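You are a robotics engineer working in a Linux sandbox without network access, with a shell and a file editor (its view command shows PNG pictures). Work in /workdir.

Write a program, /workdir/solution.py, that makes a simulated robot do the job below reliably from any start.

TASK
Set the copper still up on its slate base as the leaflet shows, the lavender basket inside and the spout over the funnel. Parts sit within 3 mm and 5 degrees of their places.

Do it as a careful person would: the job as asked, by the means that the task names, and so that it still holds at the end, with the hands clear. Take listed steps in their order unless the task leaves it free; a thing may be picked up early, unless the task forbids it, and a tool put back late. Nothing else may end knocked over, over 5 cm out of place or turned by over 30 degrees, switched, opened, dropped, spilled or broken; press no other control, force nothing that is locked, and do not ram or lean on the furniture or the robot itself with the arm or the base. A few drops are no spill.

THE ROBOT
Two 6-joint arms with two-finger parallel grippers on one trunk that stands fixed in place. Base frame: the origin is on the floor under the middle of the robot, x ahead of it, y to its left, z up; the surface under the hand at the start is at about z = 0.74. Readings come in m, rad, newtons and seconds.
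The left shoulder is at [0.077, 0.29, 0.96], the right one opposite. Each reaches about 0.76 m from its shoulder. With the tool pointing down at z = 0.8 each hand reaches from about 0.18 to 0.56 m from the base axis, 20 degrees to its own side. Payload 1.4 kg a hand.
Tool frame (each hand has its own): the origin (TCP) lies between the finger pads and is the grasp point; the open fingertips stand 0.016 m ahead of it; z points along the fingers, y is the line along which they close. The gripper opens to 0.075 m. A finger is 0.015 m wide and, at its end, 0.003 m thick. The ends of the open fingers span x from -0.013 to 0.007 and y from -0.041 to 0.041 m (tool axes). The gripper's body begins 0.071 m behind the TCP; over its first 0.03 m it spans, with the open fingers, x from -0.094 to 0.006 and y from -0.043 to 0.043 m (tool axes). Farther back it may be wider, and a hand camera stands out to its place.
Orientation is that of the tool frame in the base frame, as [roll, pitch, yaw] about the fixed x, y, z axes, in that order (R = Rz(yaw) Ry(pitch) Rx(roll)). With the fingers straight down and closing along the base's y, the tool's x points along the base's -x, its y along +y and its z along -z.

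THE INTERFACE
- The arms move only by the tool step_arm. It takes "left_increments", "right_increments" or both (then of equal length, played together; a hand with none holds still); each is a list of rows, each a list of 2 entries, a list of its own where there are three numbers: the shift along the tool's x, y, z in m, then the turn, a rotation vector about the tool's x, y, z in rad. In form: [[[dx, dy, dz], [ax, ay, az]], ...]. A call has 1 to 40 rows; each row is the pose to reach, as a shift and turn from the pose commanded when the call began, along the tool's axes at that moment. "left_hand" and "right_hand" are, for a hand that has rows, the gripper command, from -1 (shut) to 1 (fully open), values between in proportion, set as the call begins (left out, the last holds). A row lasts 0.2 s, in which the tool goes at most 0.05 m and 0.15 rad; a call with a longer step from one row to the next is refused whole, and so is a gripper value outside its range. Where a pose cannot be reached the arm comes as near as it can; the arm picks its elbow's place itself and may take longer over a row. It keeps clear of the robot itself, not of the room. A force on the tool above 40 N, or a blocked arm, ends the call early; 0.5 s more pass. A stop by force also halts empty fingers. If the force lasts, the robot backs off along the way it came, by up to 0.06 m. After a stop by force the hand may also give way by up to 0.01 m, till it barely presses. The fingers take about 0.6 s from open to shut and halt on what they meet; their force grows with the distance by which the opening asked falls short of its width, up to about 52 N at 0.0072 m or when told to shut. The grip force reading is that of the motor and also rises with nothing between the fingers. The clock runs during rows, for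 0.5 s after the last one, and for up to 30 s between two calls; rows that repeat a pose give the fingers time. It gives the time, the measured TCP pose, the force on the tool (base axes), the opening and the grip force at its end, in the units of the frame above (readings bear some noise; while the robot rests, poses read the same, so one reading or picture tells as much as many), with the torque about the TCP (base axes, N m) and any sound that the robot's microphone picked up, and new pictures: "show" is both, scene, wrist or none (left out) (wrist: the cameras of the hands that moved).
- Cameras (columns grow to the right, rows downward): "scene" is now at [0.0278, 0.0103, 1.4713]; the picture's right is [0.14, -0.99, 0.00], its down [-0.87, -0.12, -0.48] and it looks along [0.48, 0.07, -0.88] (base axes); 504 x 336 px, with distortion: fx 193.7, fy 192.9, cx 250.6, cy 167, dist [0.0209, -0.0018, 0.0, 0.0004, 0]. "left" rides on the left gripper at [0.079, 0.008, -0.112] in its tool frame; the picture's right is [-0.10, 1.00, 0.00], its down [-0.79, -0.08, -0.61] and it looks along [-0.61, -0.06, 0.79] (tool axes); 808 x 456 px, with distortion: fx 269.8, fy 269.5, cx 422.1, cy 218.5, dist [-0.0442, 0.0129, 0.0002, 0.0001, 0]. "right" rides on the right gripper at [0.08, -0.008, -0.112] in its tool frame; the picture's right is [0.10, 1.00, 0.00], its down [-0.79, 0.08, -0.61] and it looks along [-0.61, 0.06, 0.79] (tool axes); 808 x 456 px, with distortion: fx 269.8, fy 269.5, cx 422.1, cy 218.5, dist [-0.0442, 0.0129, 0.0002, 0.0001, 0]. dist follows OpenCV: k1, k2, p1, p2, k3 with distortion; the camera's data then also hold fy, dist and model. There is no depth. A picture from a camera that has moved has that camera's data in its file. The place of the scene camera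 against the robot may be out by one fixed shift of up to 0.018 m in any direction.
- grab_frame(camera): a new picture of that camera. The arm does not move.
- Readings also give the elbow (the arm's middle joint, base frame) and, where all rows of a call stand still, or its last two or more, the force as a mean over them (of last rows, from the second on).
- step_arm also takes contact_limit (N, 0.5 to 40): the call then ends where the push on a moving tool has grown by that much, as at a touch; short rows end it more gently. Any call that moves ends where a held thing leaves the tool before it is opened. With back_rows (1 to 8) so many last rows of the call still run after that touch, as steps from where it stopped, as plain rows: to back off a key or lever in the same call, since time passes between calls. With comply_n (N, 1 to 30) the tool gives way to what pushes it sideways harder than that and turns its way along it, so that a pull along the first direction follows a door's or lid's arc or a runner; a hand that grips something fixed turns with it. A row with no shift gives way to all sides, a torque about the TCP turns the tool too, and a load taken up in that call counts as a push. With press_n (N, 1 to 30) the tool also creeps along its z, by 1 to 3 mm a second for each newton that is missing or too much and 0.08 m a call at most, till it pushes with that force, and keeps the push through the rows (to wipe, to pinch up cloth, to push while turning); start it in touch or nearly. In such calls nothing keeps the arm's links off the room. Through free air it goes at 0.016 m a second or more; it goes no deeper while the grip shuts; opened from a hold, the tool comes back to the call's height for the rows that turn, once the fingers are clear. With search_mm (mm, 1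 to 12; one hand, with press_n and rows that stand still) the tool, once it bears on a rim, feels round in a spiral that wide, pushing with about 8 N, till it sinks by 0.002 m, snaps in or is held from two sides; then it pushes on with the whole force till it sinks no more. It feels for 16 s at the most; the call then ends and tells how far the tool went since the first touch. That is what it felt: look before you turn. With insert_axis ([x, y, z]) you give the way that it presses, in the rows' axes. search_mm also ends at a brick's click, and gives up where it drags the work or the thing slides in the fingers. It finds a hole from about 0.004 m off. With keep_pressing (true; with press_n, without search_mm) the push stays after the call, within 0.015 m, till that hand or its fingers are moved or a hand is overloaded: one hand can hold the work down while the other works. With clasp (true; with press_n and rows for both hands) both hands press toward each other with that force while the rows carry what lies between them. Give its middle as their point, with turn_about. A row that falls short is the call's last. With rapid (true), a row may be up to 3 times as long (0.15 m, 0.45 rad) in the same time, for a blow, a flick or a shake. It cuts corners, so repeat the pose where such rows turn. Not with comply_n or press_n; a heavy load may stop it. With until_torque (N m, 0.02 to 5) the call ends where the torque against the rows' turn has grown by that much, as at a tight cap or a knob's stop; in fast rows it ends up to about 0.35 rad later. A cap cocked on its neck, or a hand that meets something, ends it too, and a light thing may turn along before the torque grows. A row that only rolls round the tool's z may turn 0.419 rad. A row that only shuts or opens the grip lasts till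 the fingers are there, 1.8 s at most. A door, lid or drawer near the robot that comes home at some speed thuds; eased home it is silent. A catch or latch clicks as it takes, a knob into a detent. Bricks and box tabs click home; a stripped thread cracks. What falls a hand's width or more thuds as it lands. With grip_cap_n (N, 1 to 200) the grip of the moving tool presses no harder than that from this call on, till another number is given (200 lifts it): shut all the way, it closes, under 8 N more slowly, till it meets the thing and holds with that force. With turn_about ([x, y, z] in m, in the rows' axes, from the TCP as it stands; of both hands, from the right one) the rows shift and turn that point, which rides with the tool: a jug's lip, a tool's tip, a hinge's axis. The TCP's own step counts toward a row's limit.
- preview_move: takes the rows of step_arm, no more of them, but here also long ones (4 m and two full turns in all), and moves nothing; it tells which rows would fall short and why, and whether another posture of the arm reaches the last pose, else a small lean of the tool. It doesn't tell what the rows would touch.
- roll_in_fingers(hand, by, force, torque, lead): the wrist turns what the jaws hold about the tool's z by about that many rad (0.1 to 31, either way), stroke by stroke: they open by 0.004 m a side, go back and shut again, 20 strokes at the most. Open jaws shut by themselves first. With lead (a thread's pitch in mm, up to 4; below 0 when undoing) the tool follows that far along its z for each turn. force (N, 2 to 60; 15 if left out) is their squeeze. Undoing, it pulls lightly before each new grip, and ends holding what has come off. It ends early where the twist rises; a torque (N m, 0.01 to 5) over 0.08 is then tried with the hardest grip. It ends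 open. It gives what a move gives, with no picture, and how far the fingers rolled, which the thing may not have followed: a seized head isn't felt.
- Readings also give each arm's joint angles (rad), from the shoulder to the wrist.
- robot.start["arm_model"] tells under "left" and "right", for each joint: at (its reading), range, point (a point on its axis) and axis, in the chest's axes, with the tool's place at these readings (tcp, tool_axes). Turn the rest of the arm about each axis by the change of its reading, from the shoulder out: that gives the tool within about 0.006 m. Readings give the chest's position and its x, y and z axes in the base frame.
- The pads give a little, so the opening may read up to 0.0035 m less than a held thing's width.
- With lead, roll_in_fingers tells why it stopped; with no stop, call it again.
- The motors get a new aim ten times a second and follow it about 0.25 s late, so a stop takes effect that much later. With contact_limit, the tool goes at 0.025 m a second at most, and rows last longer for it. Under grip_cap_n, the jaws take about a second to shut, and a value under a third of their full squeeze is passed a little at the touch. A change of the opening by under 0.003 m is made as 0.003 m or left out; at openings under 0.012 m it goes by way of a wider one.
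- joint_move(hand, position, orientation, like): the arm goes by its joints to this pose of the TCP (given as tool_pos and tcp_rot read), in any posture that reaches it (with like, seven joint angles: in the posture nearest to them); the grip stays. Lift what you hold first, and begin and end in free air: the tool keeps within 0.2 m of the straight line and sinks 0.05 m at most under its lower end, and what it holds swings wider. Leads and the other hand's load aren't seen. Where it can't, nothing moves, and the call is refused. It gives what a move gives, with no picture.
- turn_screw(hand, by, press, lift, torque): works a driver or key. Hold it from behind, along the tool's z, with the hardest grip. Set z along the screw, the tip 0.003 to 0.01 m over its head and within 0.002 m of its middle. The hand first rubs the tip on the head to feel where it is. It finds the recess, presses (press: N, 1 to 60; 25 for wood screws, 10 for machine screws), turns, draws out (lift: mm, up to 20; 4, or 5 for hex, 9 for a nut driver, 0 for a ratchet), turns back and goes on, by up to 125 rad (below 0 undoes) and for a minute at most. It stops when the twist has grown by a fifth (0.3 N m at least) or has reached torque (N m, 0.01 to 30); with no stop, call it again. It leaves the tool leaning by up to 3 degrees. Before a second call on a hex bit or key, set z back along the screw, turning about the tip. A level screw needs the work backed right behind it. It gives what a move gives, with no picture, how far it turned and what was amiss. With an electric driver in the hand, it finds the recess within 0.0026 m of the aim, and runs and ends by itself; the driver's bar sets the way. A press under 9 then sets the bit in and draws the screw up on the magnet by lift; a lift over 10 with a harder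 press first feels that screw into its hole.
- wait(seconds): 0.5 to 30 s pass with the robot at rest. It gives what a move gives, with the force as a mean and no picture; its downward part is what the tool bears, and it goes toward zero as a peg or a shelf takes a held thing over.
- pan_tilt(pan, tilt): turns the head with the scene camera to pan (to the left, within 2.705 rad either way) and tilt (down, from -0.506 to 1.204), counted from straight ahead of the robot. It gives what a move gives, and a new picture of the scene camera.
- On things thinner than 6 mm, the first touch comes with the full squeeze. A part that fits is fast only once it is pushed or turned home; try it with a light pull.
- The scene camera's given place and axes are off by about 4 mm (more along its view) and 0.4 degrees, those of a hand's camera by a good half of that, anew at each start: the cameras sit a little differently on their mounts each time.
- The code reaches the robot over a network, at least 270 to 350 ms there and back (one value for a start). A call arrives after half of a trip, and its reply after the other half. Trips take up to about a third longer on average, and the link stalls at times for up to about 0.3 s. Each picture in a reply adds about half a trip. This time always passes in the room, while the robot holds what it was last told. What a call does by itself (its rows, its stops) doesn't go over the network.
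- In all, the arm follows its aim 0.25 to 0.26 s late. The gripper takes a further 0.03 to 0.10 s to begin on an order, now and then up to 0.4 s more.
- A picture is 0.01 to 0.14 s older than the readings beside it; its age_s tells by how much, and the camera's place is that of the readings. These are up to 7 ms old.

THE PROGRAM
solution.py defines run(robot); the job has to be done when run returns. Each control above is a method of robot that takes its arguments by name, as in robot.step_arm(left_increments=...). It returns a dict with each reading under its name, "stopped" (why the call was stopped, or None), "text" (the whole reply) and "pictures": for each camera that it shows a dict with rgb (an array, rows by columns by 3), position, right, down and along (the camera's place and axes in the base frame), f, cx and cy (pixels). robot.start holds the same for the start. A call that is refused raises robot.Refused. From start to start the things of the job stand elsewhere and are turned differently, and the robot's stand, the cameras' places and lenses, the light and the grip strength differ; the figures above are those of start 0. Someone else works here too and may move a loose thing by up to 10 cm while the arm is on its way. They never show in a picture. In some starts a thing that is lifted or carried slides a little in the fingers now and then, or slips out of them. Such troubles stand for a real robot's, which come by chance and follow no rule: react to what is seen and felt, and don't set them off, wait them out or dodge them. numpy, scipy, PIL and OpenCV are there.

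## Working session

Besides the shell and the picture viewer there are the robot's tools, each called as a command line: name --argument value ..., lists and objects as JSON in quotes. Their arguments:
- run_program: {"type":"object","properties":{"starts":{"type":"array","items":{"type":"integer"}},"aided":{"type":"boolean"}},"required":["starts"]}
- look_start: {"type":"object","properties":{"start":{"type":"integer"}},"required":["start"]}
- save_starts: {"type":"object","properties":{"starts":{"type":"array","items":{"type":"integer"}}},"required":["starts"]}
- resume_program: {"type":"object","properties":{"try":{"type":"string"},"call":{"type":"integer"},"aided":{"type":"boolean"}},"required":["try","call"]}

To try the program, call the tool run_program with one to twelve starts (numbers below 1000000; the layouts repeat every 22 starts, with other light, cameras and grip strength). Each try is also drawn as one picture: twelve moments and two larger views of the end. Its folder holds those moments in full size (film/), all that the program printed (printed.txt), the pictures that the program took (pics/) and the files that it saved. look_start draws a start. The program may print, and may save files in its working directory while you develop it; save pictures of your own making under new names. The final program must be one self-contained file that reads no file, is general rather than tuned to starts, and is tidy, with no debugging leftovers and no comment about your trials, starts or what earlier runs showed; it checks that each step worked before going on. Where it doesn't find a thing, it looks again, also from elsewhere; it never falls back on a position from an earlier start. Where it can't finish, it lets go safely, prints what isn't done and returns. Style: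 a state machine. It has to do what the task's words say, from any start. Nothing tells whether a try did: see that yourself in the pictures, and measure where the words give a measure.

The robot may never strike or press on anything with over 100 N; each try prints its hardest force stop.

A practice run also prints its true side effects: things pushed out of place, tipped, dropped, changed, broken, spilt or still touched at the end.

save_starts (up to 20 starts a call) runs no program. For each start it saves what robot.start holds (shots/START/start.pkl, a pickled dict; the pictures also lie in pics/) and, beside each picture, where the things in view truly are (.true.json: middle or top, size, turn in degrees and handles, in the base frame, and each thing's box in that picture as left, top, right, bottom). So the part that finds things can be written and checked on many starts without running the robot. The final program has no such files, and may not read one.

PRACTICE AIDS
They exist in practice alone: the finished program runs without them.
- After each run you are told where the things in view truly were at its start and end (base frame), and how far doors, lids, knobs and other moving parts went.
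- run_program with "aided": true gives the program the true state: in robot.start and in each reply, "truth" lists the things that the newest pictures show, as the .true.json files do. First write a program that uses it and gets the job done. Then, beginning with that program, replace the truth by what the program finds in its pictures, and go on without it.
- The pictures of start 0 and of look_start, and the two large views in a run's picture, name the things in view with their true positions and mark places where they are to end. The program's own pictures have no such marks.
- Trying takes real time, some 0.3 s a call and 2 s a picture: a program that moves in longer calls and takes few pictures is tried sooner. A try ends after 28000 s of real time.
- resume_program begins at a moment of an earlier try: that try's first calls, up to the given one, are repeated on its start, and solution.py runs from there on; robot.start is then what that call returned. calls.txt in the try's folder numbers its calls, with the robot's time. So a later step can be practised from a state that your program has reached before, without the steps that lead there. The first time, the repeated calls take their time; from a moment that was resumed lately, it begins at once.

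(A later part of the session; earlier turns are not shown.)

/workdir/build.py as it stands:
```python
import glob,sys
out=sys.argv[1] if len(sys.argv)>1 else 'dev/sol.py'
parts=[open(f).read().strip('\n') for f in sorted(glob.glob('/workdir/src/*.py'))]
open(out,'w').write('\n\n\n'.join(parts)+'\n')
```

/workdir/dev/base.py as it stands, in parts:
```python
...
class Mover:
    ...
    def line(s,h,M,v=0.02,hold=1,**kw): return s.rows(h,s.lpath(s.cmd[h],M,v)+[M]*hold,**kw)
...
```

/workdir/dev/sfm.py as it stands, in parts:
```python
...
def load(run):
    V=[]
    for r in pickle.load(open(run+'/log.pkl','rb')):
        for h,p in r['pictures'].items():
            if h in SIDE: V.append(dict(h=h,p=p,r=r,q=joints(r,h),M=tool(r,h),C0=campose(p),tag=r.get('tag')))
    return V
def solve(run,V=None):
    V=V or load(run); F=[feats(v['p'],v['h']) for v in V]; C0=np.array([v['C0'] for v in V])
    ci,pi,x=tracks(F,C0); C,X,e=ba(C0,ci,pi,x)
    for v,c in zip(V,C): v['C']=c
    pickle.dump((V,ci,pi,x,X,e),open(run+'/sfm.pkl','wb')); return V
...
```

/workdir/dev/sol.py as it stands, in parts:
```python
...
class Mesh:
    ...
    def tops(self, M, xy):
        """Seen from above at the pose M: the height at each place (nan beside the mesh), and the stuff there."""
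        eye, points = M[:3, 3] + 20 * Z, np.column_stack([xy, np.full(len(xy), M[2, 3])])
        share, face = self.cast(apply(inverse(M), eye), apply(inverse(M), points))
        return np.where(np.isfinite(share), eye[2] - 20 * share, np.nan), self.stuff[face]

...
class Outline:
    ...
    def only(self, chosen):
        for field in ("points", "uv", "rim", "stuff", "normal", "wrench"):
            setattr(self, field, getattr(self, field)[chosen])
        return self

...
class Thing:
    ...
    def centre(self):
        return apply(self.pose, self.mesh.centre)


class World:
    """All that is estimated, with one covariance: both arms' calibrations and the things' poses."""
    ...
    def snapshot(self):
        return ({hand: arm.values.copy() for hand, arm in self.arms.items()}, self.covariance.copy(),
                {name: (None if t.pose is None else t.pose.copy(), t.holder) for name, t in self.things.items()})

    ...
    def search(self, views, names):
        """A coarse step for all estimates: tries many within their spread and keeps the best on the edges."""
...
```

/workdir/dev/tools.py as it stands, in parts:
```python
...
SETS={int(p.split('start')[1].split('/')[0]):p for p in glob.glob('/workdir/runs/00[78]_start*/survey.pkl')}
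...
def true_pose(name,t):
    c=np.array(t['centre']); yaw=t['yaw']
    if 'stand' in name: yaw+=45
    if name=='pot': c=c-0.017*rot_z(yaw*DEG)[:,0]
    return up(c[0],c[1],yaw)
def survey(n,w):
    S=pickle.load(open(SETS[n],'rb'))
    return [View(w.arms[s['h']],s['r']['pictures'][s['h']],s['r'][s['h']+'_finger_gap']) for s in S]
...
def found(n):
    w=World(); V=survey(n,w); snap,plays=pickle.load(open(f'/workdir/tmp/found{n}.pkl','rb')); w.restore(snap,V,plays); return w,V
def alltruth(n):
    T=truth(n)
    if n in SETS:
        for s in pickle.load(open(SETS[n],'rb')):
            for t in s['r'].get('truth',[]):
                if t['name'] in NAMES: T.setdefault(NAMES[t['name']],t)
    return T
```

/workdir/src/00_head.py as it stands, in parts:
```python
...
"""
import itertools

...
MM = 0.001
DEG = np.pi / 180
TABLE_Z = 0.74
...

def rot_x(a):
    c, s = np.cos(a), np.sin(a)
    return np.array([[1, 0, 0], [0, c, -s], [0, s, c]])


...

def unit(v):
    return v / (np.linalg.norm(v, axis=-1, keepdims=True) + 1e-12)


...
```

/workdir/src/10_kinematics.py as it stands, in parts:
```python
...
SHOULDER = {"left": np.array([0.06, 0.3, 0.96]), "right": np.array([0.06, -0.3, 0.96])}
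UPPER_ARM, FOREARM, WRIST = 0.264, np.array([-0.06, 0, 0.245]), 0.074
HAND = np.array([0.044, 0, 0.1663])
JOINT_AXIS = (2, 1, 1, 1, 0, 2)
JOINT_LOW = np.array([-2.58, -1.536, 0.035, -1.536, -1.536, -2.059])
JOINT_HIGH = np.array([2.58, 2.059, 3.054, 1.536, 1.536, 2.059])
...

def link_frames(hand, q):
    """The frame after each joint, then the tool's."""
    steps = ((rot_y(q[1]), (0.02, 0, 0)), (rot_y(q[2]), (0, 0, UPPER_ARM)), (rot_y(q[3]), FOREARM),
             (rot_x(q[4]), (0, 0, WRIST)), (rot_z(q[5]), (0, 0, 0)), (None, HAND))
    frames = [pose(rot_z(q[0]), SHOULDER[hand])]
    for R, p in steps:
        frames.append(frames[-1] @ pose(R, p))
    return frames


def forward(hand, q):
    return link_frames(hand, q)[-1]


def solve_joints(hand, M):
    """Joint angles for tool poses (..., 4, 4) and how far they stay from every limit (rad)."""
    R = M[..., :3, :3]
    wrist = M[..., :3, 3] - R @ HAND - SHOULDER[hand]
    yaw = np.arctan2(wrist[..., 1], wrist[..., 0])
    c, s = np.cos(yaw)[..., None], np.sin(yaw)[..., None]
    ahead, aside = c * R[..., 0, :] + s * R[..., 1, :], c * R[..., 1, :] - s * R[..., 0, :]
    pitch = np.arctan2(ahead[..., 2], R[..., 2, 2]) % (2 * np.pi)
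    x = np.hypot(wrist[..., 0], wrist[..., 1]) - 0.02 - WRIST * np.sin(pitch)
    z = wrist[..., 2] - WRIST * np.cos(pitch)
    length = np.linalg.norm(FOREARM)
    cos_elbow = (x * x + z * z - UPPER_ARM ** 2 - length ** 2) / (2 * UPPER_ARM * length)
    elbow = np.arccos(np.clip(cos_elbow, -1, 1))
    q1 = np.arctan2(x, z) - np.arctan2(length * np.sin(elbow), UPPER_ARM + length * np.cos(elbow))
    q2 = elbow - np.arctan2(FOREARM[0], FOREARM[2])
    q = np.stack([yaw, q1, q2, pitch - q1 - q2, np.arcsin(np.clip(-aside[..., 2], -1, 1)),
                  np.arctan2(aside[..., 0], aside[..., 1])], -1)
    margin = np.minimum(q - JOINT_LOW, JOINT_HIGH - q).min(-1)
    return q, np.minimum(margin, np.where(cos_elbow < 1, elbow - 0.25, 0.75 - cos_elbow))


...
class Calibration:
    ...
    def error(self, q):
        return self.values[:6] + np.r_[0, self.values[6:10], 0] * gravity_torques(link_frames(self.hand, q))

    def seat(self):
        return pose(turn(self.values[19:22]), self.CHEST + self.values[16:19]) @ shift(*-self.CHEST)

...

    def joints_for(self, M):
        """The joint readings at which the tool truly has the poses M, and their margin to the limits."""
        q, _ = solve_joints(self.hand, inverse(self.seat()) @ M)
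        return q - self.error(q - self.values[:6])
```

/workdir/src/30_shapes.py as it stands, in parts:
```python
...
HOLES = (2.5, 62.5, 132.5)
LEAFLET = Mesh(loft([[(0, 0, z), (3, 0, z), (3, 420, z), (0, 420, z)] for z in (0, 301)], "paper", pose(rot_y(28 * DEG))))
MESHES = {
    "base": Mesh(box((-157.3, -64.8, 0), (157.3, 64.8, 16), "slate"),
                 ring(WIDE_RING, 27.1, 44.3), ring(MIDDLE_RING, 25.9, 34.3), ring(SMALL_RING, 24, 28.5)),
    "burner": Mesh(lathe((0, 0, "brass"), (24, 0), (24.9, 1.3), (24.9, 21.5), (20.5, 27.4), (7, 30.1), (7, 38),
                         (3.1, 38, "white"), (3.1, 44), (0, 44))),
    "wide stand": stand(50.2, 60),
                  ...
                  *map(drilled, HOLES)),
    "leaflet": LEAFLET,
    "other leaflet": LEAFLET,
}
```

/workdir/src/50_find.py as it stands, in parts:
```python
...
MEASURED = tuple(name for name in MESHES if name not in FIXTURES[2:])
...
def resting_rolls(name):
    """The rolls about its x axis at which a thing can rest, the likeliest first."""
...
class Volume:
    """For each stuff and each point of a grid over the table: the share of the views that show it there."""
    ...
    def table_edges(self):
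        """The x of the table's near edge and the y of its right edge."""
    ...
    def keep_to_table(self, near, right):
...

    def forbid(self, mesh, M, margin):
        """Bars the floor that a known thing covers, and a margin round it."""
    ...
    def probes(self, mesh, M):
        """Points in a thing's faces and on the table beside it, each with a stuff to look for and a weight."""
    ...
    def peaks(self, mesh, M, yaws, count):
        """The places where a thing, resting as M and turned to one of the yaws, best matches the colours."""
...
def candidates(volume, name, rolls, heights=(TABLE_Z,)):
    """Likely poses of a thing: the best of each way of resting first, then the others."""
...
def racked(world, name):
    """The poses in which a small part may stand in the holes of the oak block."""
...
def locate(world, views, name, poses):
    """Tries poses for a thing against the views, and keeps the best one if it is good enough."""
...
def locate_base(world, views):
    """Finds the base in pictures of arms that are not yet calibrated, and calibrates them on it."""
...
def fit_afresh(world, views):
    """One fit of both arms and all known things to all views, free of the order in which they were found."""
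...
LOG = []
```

```bash
cd /workdir
cat src/50_find.py
```

```text
# ---------------------------------------------------------------- finding things

TONES = {  # brightness, redness and blueness against the table: their means and spreads
    "copper": ((-0.7, 0.46, -0.32), (0.7, 0.15, 0.27)), "brass": ((-0.65, 0.19, -0.6), (0.7, 0.11, 0.24)),
    "iron": ((-1.4, 0, 0.1), (0.42, 0.12, 0.17)), "slate": ((-0.52, -0.1, 0.16), (0.28, 0.055, 0.075)),
    "glass": ((-0.42, -0.29, 0.42), (0.35, 0.14, 0.15)), "lavender": ((-0.5, 0.13, 0.66), (0.4, 0.09, 0.18)),
    "white": ((-0.25, -0.03, 0.14), (0.6, 0.06, 0.065)), "navy": ((-0.6, -0.07, 0.3), (0.5, 0.09, 0.12)),
    "oak": ((-0.3, 0.13, -0.17), (0.45, 0.055, 0.075)), "paper": ((-0.5, -0.1, 0.2), (0.5, 0.08, 0.09)),
    "table": ((-0.15, 0.01, 0.0), (0.45, 0.05, 0.055))}
TONED_LIKE = {"steel": "white", "cork": "oak"}
FIXTURES = ("base", "block", "leaflet", "other leaflet")
MEASURED = tuple(name for name in MESHES if name not in FIXTURES[2:])
ROUND = ("burner", "boiler", "basket", "dome", "flask", "funnel", "thermometer")
TABLE_AREA = ((0.1, -0.58), (0.88, 0.74))


def likeness(tones, stuff):
    mean, spread = np.float32(TONES[TONED_LIKE.get(stuff, stuff)])
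    return np.exp(-0.5 * np.square((tones - mean) / spread) @ np.ones(3, np.float32))


def lying(mesh, R, height=TABLE_Z):
    """The mesh turned by R, its centre over the origin and its lowest point at a height."""
    return pose(R, (*-(R @ mesh.centre)[:2], height - (mesh.corners @ R[2]).min()))


def resting_rolls(name):
    """The rolls about its x axis at which a thing can rest, the likeliest first."""
    if name in FIXTURES:
        return [0.0]
    if name == "pipe":
        return list(np.array([0, 91, -91, 60, -60, 30, -30]) * DEG)
    mesh, rolls = MESHES[name], np.arange(-180, 180) * DEG
    height = -((mesh.corners - mesh.mass_centre)[:, 1:] @ (np.sin(rolls), np.cos(rolls))).min(0)
    stable = rolls[(height == ndimage.minimum_filter1d(height, 11, mode="wrap")) & ((rolls >= 0) | (rolls == -np.pi))]
    stable = list(stable) + [-roll for roll in stable if name == "pot" and roll > 0]
    return sorted(stable, key=abs)[name == "thermometer":]


class Volume:
    """For each stuff and each point of a grid over the table: the share of the views that show it there."""

    CELL, LEVEL, LEVELS = 4 * MM, 9 * MM, 11

    def __init__(self, views, area=TABLE_AREA):
        (x0, y0), (x1, y1) = area
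        self.origin = np.array([x0, y0, TABLE_Z + 3 * MM])
        self.shape = (self.LEVELS, int((x1 - x0) / self.CELL), int((y1 - y0) / self.CELL))
        level, row, column = np.indices(self.shape).reshape(3, -1)
        points = np.float32(self.origin + np.column_stack([row * self.CELL, column * self.CELL, level * self.LEVEL]))
        shares, total = np.zeros((len(TONES), len(points)), np.float32), np.full(len(points), 0.3, np.float32)
        for view in views:
            uv, seen = view.sees(points)
            seen = np.flatnonzero(seen)
            weight = np.minimum(0.3 ** 2 / np.square(points[seen] - np.float32(view.eye)).sum(1), 1)
            tones = sample(view.tones, uv[seen])
            total[seen] += weight
            for share, stuff in zip(shares, TONES):
                share[seen] += weight * likeness(tones, stuff)
        self.shares = dict(zip(TONES, (shares / total).reshape((-1,) + self.shape)))
        self.places = points[:self.shape[1] * self.shape[2], :2]
        self.allowed = np.ones(self.shape[1:], bool)

    def table_edges(self):
        """The x of the table's near edge and the y of its right edge."""
        bare, (xs, ys) = self.shares["table"][0], self.places.T.reshape((2,) + self.shape[1:])
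        xs, ys = xs[:, 0], ys[0]
        near = xs[np.argmax(np.percentile(bare[:, (ys > -0.15) & (ys < 0.5)], 70, axis=1) > 0.5)]
        along = np.percentile(bare[(xs > near + 0.01) & (xs < near + 0.45)], 80, axis=0)
        step = ndimage.gaussian_filter1d(along, 1.5, order=1) * (ndimage.minimum_filter1d(along, 9) < 0.55)
        beyond = np.maximum.accumulate(ndimage.uniform_filter1d(along, 7)) < 0.65
        return near, ys[np.argmax(step * ndimage.maximum_filter1d(beyond, 9))]

    def keep_to_table(self, near, right):
        self.allowed &= (self.places > (near - 15 * MM, right - 15 * MM)).all(1).reshape(self.shape[1:])

    def forbid(self, mesh, M, margin):
        """Bars the floor that a known thing covers, and a margin round it."""
        near = np.flatnonzero(np.linalg.norm(self.places - apply(M, mesh.centre)[:2], axis=1) < mesh.radius)
        free = np.ones(self.shape[1:], bool)
        free.ravel()[near] = np.isnan(mesh.tops(M, self.places[near])[0])
        free = ndimage.distance_transform_edt(free) * self.CELL > margin
        self.allowed &= free
        for stuff, share in self.shares.items():
            share[:, ~free] = 0.5 * (stuff == "table")

    def probes(self, mesh, M):
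        """Points in a thing's faces and on the table beside it, each with a stuff to look for and a weight."""
        random = np.random.default_rng(0)
        shown = mesh.area * np.clip(mesh.normal @ M[2, :3] + 0.8, 0, 1)
        face = random.choice(len(shown), 1500, p=shown / shown.sum())
        mix = random.dirichlet(np.ones(4) / 2, len(face))
        points = apply(M, np.einsum("nk,nkd->nd", mix, mesh.quads[face]) - 1.5 * MM * mesh.normal[face])
        stuff = np.array([TONED_LIKE.get(s, s) for s in mesh.stuff[face]])
        usable = (points[:, 2] < self.origin[2] + self.LEVELS * self.LEVEL) & np.isin(stuff, list(TONES))
        kinds, counts = np.unique(stuff[usable], return_counts=True)
        bearing = random.uniform(0, 2 * np.pi, len(points))
        beside = (points[:, :2] + 16 * MM * np.column_stack([np.cos(bearing), np.sin(bearing)]))[usable]
        beside = beside[np.isnan(mesh.tops(M, beside)[0]) & (cKDTree(points[:, :2]).query(beside)[0] > 7 * MM)]
        probes = []
        for kind, weight in zip(kinds, counts ** 0.7 / (counts ** 0.7).sum()):
            inner = points[usable & (stuff == kind)][:int(80 * weight) + 3]
            outer = random.permutation(beside)[:int(40 * weight) + 3]
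            for sought, within, without in ((kind, 1.0, -0.6), ("table", -0.5, 0.4)):
                probes += [(p[:2], p[2], sought, within * weight / len(inner)) for p in inner]
                probes += [(p, TABLE_Z, sought, without * weight / len(outer)) for p in outer]
        return probes

    def peaks(self, mesh, M, yaws, count):
        """The places where a thing, resting as M and turned to one of the yaws, best matches the colours."""
        probes = self.probes(mesh, M)
        pad = int(max(np.linalg.norm(probe[0]) for probe in probes) / self.CELL) + 2
        padded = {stuff: np.pad(self.shares[stuff], ((0, 0), (pad, pad), (pad, pad)), "edge")
                  for stuff in {probe[2] for probe in probes}}
        scores = np.repeat(np.float32(self.allowed - 1.0)[None], len(yaws), 0)
        for score, yaw in zip(scores, yaws):
            R = rot_z(yaw)[:2, :2] / self.CELL
            for xy, z, stuff, weight in probes:
                i, j = np.round(R @ xy).astype(int) + pad
                level = min(max(round((z - self.origin[2]) / self.LEVEL), 0), self.LEVELS - 1)
                score += np.float32(weight) * padded[stuff][level, i:i + self.shape[1], j:j + self.shape[2]]
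        found = []
        for _ in range(count):
            k, i, j = np.unravel_index(scores.argmax(), scores.shape)
            found.append((scores[k, i, j], pose(rot_z(yaws[k]), (*self.origin[:2] + (i * self.CELL, j * self.CELL), 0)) @ M))
            scores[np.abs(wrap(yaws - yaws[k])) < 35 * DEG, max(i - 4, 0):i + 5, max(j - 4, 0):j + 5] = -1
        return found


def candidates(volume, name, rolls, heights=(TABLE_Z,)):
    """Likely poses of a thing: the best of each way of resting first, then the others."""
    mesh, found = MESHES[name], []
    if "leaflet" in name:
        found = volume.peaks(mesh, shift(0.015, 0.015, TABLE_Z), np.arange(-12, 13, 2) * DEG, 8)
    for roll, height in itertools.product(rolls, heights) if not found else ():
        standing = abs(np.sin(roll)) < 0.01
        span = 1 if standing and name in ROUND + ("pot",) else 90 if standing and "stand" in name else 360
        yaws = np.arange(0, span, 6 if mesh.radius > 0.08 else 15) * DEG
        peaks = volume.peaks(mesh, lying(mesh, rot_x(roll), height), yaws, 6)
        found += [(score - 0.04 * rank, M) for rank, (score, M) in enumerate(peaks)]
    yield from [M for _, M in sorted(found, key=lambda entry: -entry[0])][:16]


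def racked(world, name):
    """The poses in which a small part may stand in the holes of the oak block."""
    block = world.things["block"].pose
    if block is None or name not in ("pipe", "funnel", "thermometer"):
        return []
    if name == "pipe":
        return [block @ shift(HOLES[0] * MM - 0.14, 0, 0.045)]
    return [block @ shift(x * MM, 0, 0.006) for x in HOLES]


def best_views(views, mesh, M, count):
    """The views that show most of a thing, and from nearest by."""
    points = apply(M, mesh.corners[::len(mesh.corners) // 40 + 1])
    worth = [view.sees(points)[1].mean() ** 2 / np.linalg.norm(view.eye - points.mean(0)) for view in views]
    return [views[k] for k in np.argsort(worth)[::-1][:count] if worth[k] > 0.1]


def colour_match(world, views, name):
    """How well the pixels just within a thing's rim have the tones of its stuffs."""
    values = []
    for view in views:
        outline = world.outline(view, name)
        tones = sample(view.tones, outline.uv - 1.7 * outline.normal)
        for stuff in set(outline.stuff) & (set(TONES) | set(TONED_LIKE)):
            values += list(likeness(tones[outline.rim & (outline.stuff == stuff)], stuff))
    return np.mean(values) if values else 0.0


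def best_yaw(world, views, name):
    """Turns a nearly round thing about its axis till its legs or its spout lie on edges."""
    thing, merits = world.things[name], []
    poses = [thing.pose @ pose(rot_z(a * DEG)) for a in range(0, 360 if name == "pot" else 90, 4)]
    for M in poses:
        merit = 0.0
        for view in views:
            outline = Outline(view, thing.mesh, M)
            x, y, z = apply(inverse(M), outline.points).T
            outline.only(x > 43 * MM if name == "pot" else (z > 14 * MM) & (z < thing.mesh.corners[:, 2].max() - 14 * MM))
            if len(outline):
                tones = sample(view.tones, outline.uv - 1.5 * outline.normal)
                merit += (1 / (1 + (view.distance_to_edge(outline.uv, outline.normal) / 1.5) ** 2) - 0.4).sum()
                merit += (likeness(tones, outline.stuff[0]) - 0.2).sum()
        merits.append(merit)
    thing.pose = poses[np.argmax(merits)]


def settle(world, name, slack=3 * MM):
    """Sets a thing down at its fitted pose, firmly if it rests on the table in one of its usual ways."""
    mesh, M = MESHES[name], world.things[name].pose
    tilt, low = angle_between(M[:3, 2], Z), apply(M, mesh.corners)[:, 2].min() - TABLE_Z
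    if name in FIXTURES or (tilt < 4 * DEG and abs(low) < 3 * MM and name != "pipe"):
        M = pose(rot_z(heading(M[:3, 0])), (*M[:2, 3], TABLE_Z))
        world.put(name, M, [slack, slack, 0.3 * MM, 0.1 * DEG, 0.1 * DEG, 10 * DEG])
    else:
        world.put(name, M, [slack] * 3 + [10 * DEG] * 3)


def locate(world, views, name, poses):
    """Tries poses for a thing against the views, and keeps the best one if it is good enough."""
    mesh, before, best = MESHES[name], world.snapshot(), (0.0, None)
    plays = [view.play.copy() for view in views]
    spread = [5 * MM, 5 * MM, 0.3 * MM, 0.1 * DEG, 0.1 * DEG, 4 * DEG] if name in FIXTURES else \
        [3.5 * MM, 3.5 * MM, 3 * MM, 6 * DEG, 6 * DEG, (4 if mesh.radius > 0.08 else 12) * DEG]
    if "leaflet" in name:
        spread[:2] = 10 * MM, 10 * MM
    for tried, M in enumerate(poses):
        chosen = best_views(views, mesh, M, 5)
        if not chosen:
            continue
        world.put(name, M, spread, about=mesh.centre)
        world.fit(chosen, [name], (3, 2), search=True)
        share, count = world.support(chosen, name)
        merit = share * min(1, count / 40) + 0.5 * colour_match(world, chosen, name)
        LOG.append((name, tried, round(share, 2), round(merit, 2), world.things[name].centre().round(3)))
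        if merit > best[0]:
            best = merit, world.things[name].pose
        world.restore(before, views, plays)
        if best[0] > 1.0 and tried >= 2 or best[0] > 1.15:
            break
    if best[0] < 0.8:
        return False
    world.things[name].pose, world.things[name].holder = best[1], None
    chosen = best_views(views, mesh, best[1], 8)
    if name == "pot" or "stand" in name:
        best_yaw(world, chosen[:6], name)
    settle(world, name)
    world.fit(chosen, [name], (3, 2, 1.5))
    return True


def locate_base(world, views):
    """Finds the base in pictures of arms that are not yet calibrated, and calibrates them on it."""
    mesh, before, best = MESHES["base"], world.snapshot(), (0.0, None)
    for M in candidates(Volume(views), "base", [0.0]):
        for M in (M, M @ pose(rot_z(np.pi))):
            world.put("base", M, [10 * MM, 10 * MM, 0.3 * MM, 0.1 * DEG, 0.1 * DEG, 3.5 * DEG])
            chosen = best_views(views, mesh, M, 4)
            merit = sum(align(world, view, ["base"], 0.7) for view in chosen) / 4
            LOG.append(("base", round(merit, 2)))
            if merit > best[0]:
                best = merit, world.snapshot(), [view.play.copy() for view in views], chosen
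            world.restore(before, views)
        if best[0] > 0.8:
            break
    if best[0] < 0.4:
        return False
    world.restore(best[1], views, best[2])
    left = [view for view in best_views(views, mesh, world.things["base"].pose, len(views)) if view not in best[3]]
    for _ in range(2):
        left = [view for view in left if not align(world, view, ["base"], 0.7)]
    return True


def fit_afresh(world, views):
    """One fit of both arms and all known things to all views, free of the order in which they were found."""
    names = [name for name, thing in world.things.items() if thing.pose is not None]
    world.covariance = world.first_covariance.copy()
    for name in names:
        settle(world, name, 0.2)
    world.fit(views, [name for name in names if name in MEASURED], (3, 2, 2, 1.5), fingers=True, afresh=True)


def align(world, view, names, least):
    """Fits one view to known things. Gives the share of their rims on edges, or 0 and no change below the least."""
    before = world.snapshot()
    world.fit([view], names, search=True)
    shares, counts = np.transpose([world.support([view], name) for name in names])
    share = shares @ counts / max(counts.sum(), 40)
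    if share < least:
        world.restore(before, [view])
    return share if share >= least else 0.0


LOG = []
```

```bash
cd /workdir && python - <<'E'
s=open('src/00_head.py').read()
a=s.index('def rot_x'); b=s.index('def unit')
s=s[:a]+'''def rot(axis, angle):
    """Turns about the x, y or z axis (0, 1, 2), one for each angle."""
    i, j = (axis + 1) % 3, (axis + 2) % 3
    R = np.zeros(np.shape(angle) + (3, 3))
    R[..., axis, axis] = 1
    R[..., i, i] = R[..., j, j] = np.cos(angle)
    R[..., j, i] = np.sin(angle)
    R[..., i, j] = -R[..., j, i]
    return R


rot_x, rot_y, rot_z = (functools.partial(rot, axis) for axis in range(3))


def pose(R=np.eye(3), p=(0, 0, 0)):
    M = np.zeros(np.broadcast_shapes(R.shape[:-2], np.shape(p)[:-1]) + (4, 4))
    M[..., :3, :3], M[..., :3, 3], M[..., 3, 3] = R, p, 1
    return M


def shift(x=0.0, y=0.0, z=0.0):
    return pose(p=(x, y, z))


def inverse(M):
    back = np.swapaxes(M[..., :3, :3], -1, -2)
    return pose(back, -(back @ M[..., :3, 3:])[..., 0])


def apply(M, points):
    """Points carried by one pose, or one set of points (k, 3) carried by each of many poses."""
    if M.ndim > 2:
        return points @ np.swapaxes(M[..., :3, :3], -1, -2) + M[..., None, :3, 3]
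    return np.asarray(points) @ M[:3, :3].T + M[:3, 3]


'''+s[b:]
s=s.replace('import itertools','import functools\nimport itertools')
open('src/00_head.py','w').write(s)

s=open('src/10_kinematics.py').read()
a=s.index('def link_frames'); b=s.index('def forward')
s=s[:a]+'''def link_frames(hand, q):
    """For joint angles (..., 6): the frame after each joint, then the tool's."""
    frames = [np.eye(4)]
    for k, origin in enumerate((SHOULDER[hand], (0.02, 0, 0), (0, 0, UPPER_ARM), FOREARM, (0, 0, WRIST), (0, 0, 0))):
        frames.append(frames[-1] @ pose(rot(JOINT_AXIS[k], q[..., k]), origin))
    return frames[1:] + [frames[-1] @ shift(*HAND)]


'''+s[b:]
s=s.replace('def solve_joints(hand, M):','def solve_joints(hand, M, offsets=0.0):')
s=s.replace("np.minimum(q - JOINT_LOW, JOINT_HIGH - q).min(-1)","np.minimum(q - offsets - JOINT_LOW, JOINT_HIGH - q + offsets).min(-1)")
a=s.index('    def joints_for')
s=s[:a]+'''    def solve(self, M):
        """The true joint angles for true tool poses, and the margin of their readings to the limits."""
        return solve_joints(self.hand, inverse(self.seat()) @ M, self.values[:6])

    def joints_for(self, M):
        """The joint readings at which the tool truly has the pose M."""
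        q = self.solve(M)[0]
        return q - self.error(q - self.error(q))
'''
open('src/10_kinematics.py','w').write(s)

s=open('src/30_shapes.py').read()
s=s.replace('''    "leaflet": LEAFLET,
    "other leaflet": LEAFLET,
''','')
a=s.index('LEAFLET ='); b=s.index('MESHES =')
s=s[:a]+s[b:]
open('src/30_shapes.py','w').write(s)

s=open('src/50_find.py').read()
s=s.replace('FIXTURES = ("base", "block", "leaflet", "other leaflet")\nMEASURED = tuple(name for name in MESHES if name not in FIXTURES[2:])','FIXTURES = ("base", "block")')
s=s.replace("[name for name in names if name in MEASURED]","names")
s=s.replace('''    if "leaflet" in name:
        found = volume.peaks(mesh, shift(0.015, 0.015, TABLE_Z), np.arange(-12, 13, 2) * DEG, 8)
''','').replace(" if not found else ():",":")
s=s.replace('''    if "leaflet" in name:
        spread[:2] = 10 * MM, 10 * MM
''','')
s=s.replace('''        free = ndimage.distance_transform_edt(free) * self.CELL > margin
        self.allowed &= free
        for stuff, share in self.shares.items():
            share[:, ~free] = 0.5 * (stuff == "table")
''','''        self.bar(ndimage.distance_transform_edt(free) * self.CELL <= margin)

    def bar(self, cells):
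        self.allowed &= ~cells
        for stuff, share in self.shares.items():
            share[:, cells] = 0.5 * (stuff == "table")

    def clutter(self):
        """The heights of large things that are no parts: sheets lean away from the robot, the rest are low."""
        covered = ndimage.binary_opening((self.shares["table"][0] < 0.25) & self.allowed, np.ones((13, 13)))
        labels, count = ndimage.label(covered)
        paper = ndimage.mean(self.shares["paper"][1], labels, range(count + 1)) > 0.15
        far = ndimage.maximum(self.places[:, 0].reshape(labels.shape), labels, range(count + 1)) > self.places[-1, 0] - 0.06
        sheet = covered & (paper & far)[labels]
        depth = np.cumsum(np.maximum.accumulate(sheet, 0), 0) * self.CELL
        return np.where(depth > 0, np.minimum(1.9 * depth, 0.28), 0.085 * covered)
''')
open('src/50_find.py','w').write(s)
E
grep -n "pose(None" src/*.py dev/tools.py; python build.py
cat > tmp/find.py <<'E'
from tools import *
ORDER=['block','boiler','pot','dome','wide stand','tall stand','burner','basket','flask',None,'pipe','thermometer','funnel']
ims=[]
for n in map(int,sys.argv[1:]):
    w=World(); V=survey(n,w); T=alltruth(n); t0=time.time(); LOG.clear()
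    ok=locate_base(w,V); fit_afresh(w,V); G=w.things['base'].pose@inverse(true_pose('base',T['base']))
    vol=Volume(V); bare=vol.shares['table'][0].copy(); ed=vol.table_edges(); vol.keep_to_table(*ed); vol.forbid(MESHES['base'],w.things['base'].pose,.008); line=[]
    for m in ORDER:
        if m is None:
            H=vol.clutter(); vol.bar(H>0); continue
        LOG.clear(); t=time.time(); R=resting_rolls(m)
        if m not in('pipe','funnel','thermometer'): R=R[:1]
        ok=locate(w,V,m,itertools.chain(racked(w,m),candidates(vol,m,R)))
        if ok and m not in('block','pipe'): vol.forbid(MESHES[m],w.things[m].pose,.008)
        c=w.things[m].centre() if ok else np.zeros(3)
        far=[l[3] for l in LOG if np.linalg.norm(l[4]-c)>.01]; k=max(LOG,key=lambda l:l[3]) if LOG else (0,0,0,0)
        e=np.linalg.norm(c-apply(G,T[m]['centre']))*1000 if m in T else -1
        if not ok or k[3]<.95 or k[1]>4 or max(far+[0])>.85 and m!='pot' or e>6: line.append('%s%s#%d %.2f/%.2f e%.0f'%(m[:4],'' if ok else ' MISSING',k[1],k[3],max(far+[0]),e))
    fit_afresh(w,V); pickle.dump((w.snapshot(),[v.play.copy() for v in V]),open(f'tmp/found{n}.pkl','wb')); pickle.dump((H,bare,ed),open(f'tmp/room{n}.pkl','wb'))
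    print(n,*line,'%.0fs'%(time.time()-t0),sep='|')
E
(./py tmp/find.py 0 2 4 6 8 11 > tmp/o1.txt & ./py tmp/find.py 13 15 17 19 21 31 > tmp/o2.txt; wait); cat tmp/o1.txt tmp/o2.txt
cat > tmp/v.py <<'E'
from tools import *
ims=[]
for n in sorted(SETS):
    H,bare,ed=pickle.load(open(f'tmp/room{n}.pkl','rb')); a=np.dstack([bare]*3)*255; a[H>0]=a[H>0]*.5+np.c_[60+H[H>0]*650,0*H[H>0],0*H[H>0]]
    i,j=int((ed[0]-.1)/.004),int((ed[1]+.58)/.004); a[i]=a[:,j]=(0,255,0)
    ims.append(np.clip(a,0,255).astype(np.uint8)[::-1,::-1])
sheet(ims,4)
E
./py tmp/v.py
```

```text
0|bloc#1 0.91/0.74 e2|tall#0 0.92/0.39 e4|20s
2|15s
4|18s
6|pipe#7 1.10/0.72 e1|18s
8|bloc#1 1.12/0.89 e1|funn#7 1.10/0.68 e1|19s
11|pot MISSING#3 0.76/0.76 e968|18s
13|pipe MISSING#14 0.53/0.53 e961|funn#7 0.97/0.65 e1|23s
15|19s
17|17s
19|18s
21|bloc#2 1.17/0.87 e2|17s
31|bloc#4 0.94/0.72 e1|pot#1 0.92/0.92 e1|funn#7 1.20/0.62 e1|15s
```

View /workdir/tmp/a.png

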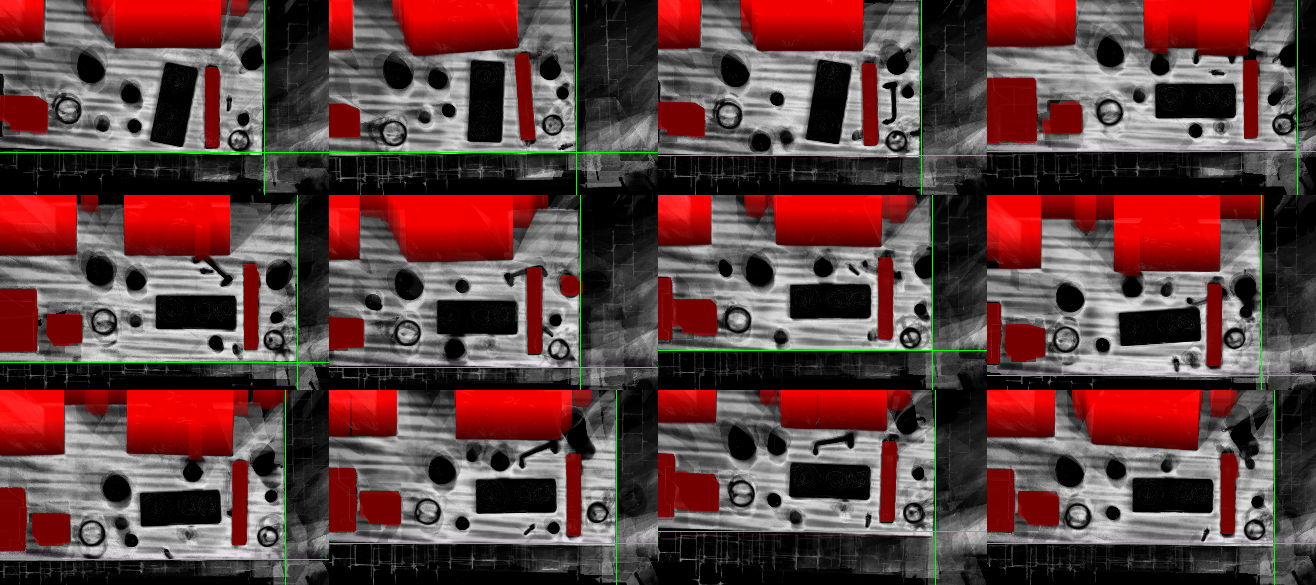

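```bash
cd /workdir && python - <<'E'
s=open('src/50_find.py').read()
a=s.index('    def forbid('); b=s.index('    def probes(')
s=s[:a]+'''    def footprint(self, mesh, M, margin=8 * MM):
        near = np.flatnonzero(np.linalg.norm(self.places - apply(M, mesh.centre)[:2], axis=1) < mesh.radius)
        free = np.ones(self.shape[1:], bool)
        free.ravel()[near] = np.isnan(mesh.tops(M, self.places[near])[0])
        return (ndimage.distance_transform_edt(free) * self.CELL <= margin) & ~free.all()

    def bar(self, cells):
        """Takes cells of the floor out of the search."""
        self.allowed &= ~cells
        for stuff, share in self.shares.items():
            share[:, cells] = 0.5 * (stuff == "table")

    def clutter(self, known):
        """The heights of large things that are no parts: sheets at the back lean away, the rest are low."""
        covered = ndimage.binary_opening((self.shares["table"][0] < 0.25) & self.allowed & ~known, np.ones((15, 15)))
        labels = ndimage.label(covered)[0]
        behind = covered & np.isin(labels, labels[-12:])
        paper = np.maximum.accumulate(behind & (self.shares["paper"][0] > 0.3), 0)
        front = ndimage.median_filter((~paper).sum(0), 31)
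        straight = ndimage.binary_opening(np.abs(ndimage.gaussian_filter1d(1.0 * front, 2, order=1)) < 0.3, np.ones(20))
        front = ndimage.minimum_filter1d(np.where(straight, front, self.shape[1]), 13)
        depth = np.maximum(np.arange(self.shape[1])[:, None] + 1 - front, 0) * self.CELL
        return np.maximum(np.minimum(1.9 * depth, 0.28), 0.085 * (covered & ~behind))

'''+s[b:]
open('src/50_find.py','w').write(s)
s=open('tmp/find.py').read()
s=s.replace("vol.forbid(MESHES['base'],w.things['base'].pose,.008)","vol.bar(vol.footprint(MESHES['base'],w.things['base'].pose))").replace("vol.forbid(MESHES[m],w.things[m].pose,.008)","vol.bar(vol.footprint(MESHES[m],w.things[m].pose))").replace("vol.clutter()","vol.clutter(vol.footprint(MESHES['block'],w.things['block'].pose))")
open('tmp/find.py','w').write(s)
E
python build.py; (./py tmp/find.py 0 2 4 6 8 11 > tmp/o1.txt & ./py tmp/find.py 13 15 17 19 21 31 > tmp/o2.txt; wait); cat tmp/o1.txt tmp/o2.txt; ./py tmp/v.py
```

```text
0|bloc#1 0.91/0.74 e2|tall#0 0.92/0.39 e4|19s
2|funn#5 1.25/0.61 e2|15s
4|18s
6|17s
8|bloc#1 1.12/0.89 e1|funn MISSING#5 0.68/0.68 e827|17s
11|pot MISSING#3 0.76/0.76 e968|16s
13|18s
15|ther MISSING#9 0.72/0.72 e777|funn#5 1.21/0.54 e0|19s
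17|17s
19|17s
21|bloc#2 1.17/0.87 e2|16s
31|bloc#4 0.94/0.72 e1|pot#1 0.92/0.92 e1|funn#15 1.20/0.72 e1|15s
```

View /workdir/tmp/a.png

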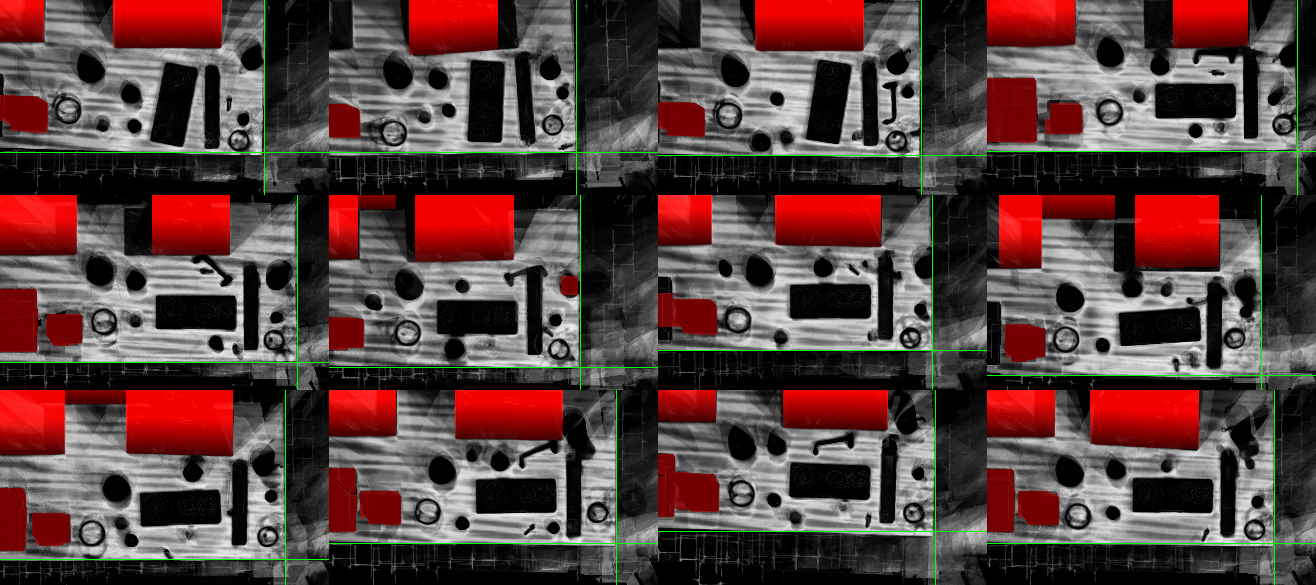

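```bash
cd /workdir && python - <<'E'
s=open('src/50_find.py').read()
a=s.index('    def clutter('); b=s.index('    def probes(')
s=s[:a]+'''    def large_things(self, known):
        return ndimage.binary_opening((self.shares["table"][0] < 0.25) & self.allowed & ~known, np.ones((15, 15)))

    def clutter(self, covered):
        """The heights of large things that are no parts: sheets at the back lean away, the rest are low."""
        labels, rows = ndimage.label(covered)[0], np.arange(self.shape[1])[:, None]
        behind = covered & np.isin(labels, labels[-12:])
        front = ndimage.median_filter(np.where(behind.any(0), behind.argmax(0), len(rows)), 45)
        paper = (self.shares["paper"][0] * ((rows >= front) & (rows < front + 15))).sum(0) / 15
        front = np.where(ndimage.grey_closing(paper, 25) > 0.2, front, len(rows))
        depth = np.maximum(rows + 1 - ndimage.minimum_filter1d(front, 3), 0) * self.CELL
        return np.maximum(np.minimum(1.9 * depth, 0.28), 0.085 * (covered & ~behind))

'''+s[b:]
open('src/50_find.py','w').write(s)
s=open('tmp/find.py').read()
s=s.replace("H=vol.clutter(vol.footprint(MESHES['block'],w.things['block'].pose)); vol.bar(H>0)","C=vol.large_things(vol.footprint(MESHES['block'],w.things['block'].pose)); H=vol.clutter(C); vol.bar(ndimage.binary_dilation(C,iterations=2))")
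open('tmp/find.py','w').write(s)
E
python build.py; (./py tmp/find.py 0 2 4 6 8 11 > tmp/o1.txt & ./py tmp/find.py 13 15 17 19 21 31 > tmp/o2.txt; wait); cat tmp/o1.txt tmp/o2.txt; ./py tmp/v.py
```

```text
0|bloc#1 0.91/0.74 e2|tall#0 0.92/0.39 e4|19s
2|14s
4|17s
6|pipe#12 1.14/0.71 e1|18s
8|bloc#1 1.12/0.89 e1|funn#7 1.06/0.69 e1|20s
11|pot MISSING#3 0.76/0.76 e968|18s
13|19s
15|17s
17|18s
19|18s
21|bloc#2 1.17/0.87 e2|18s
31|bloc#4 0.94/0.72 e1|pot#1 0.92/0.92 e1|14s
```

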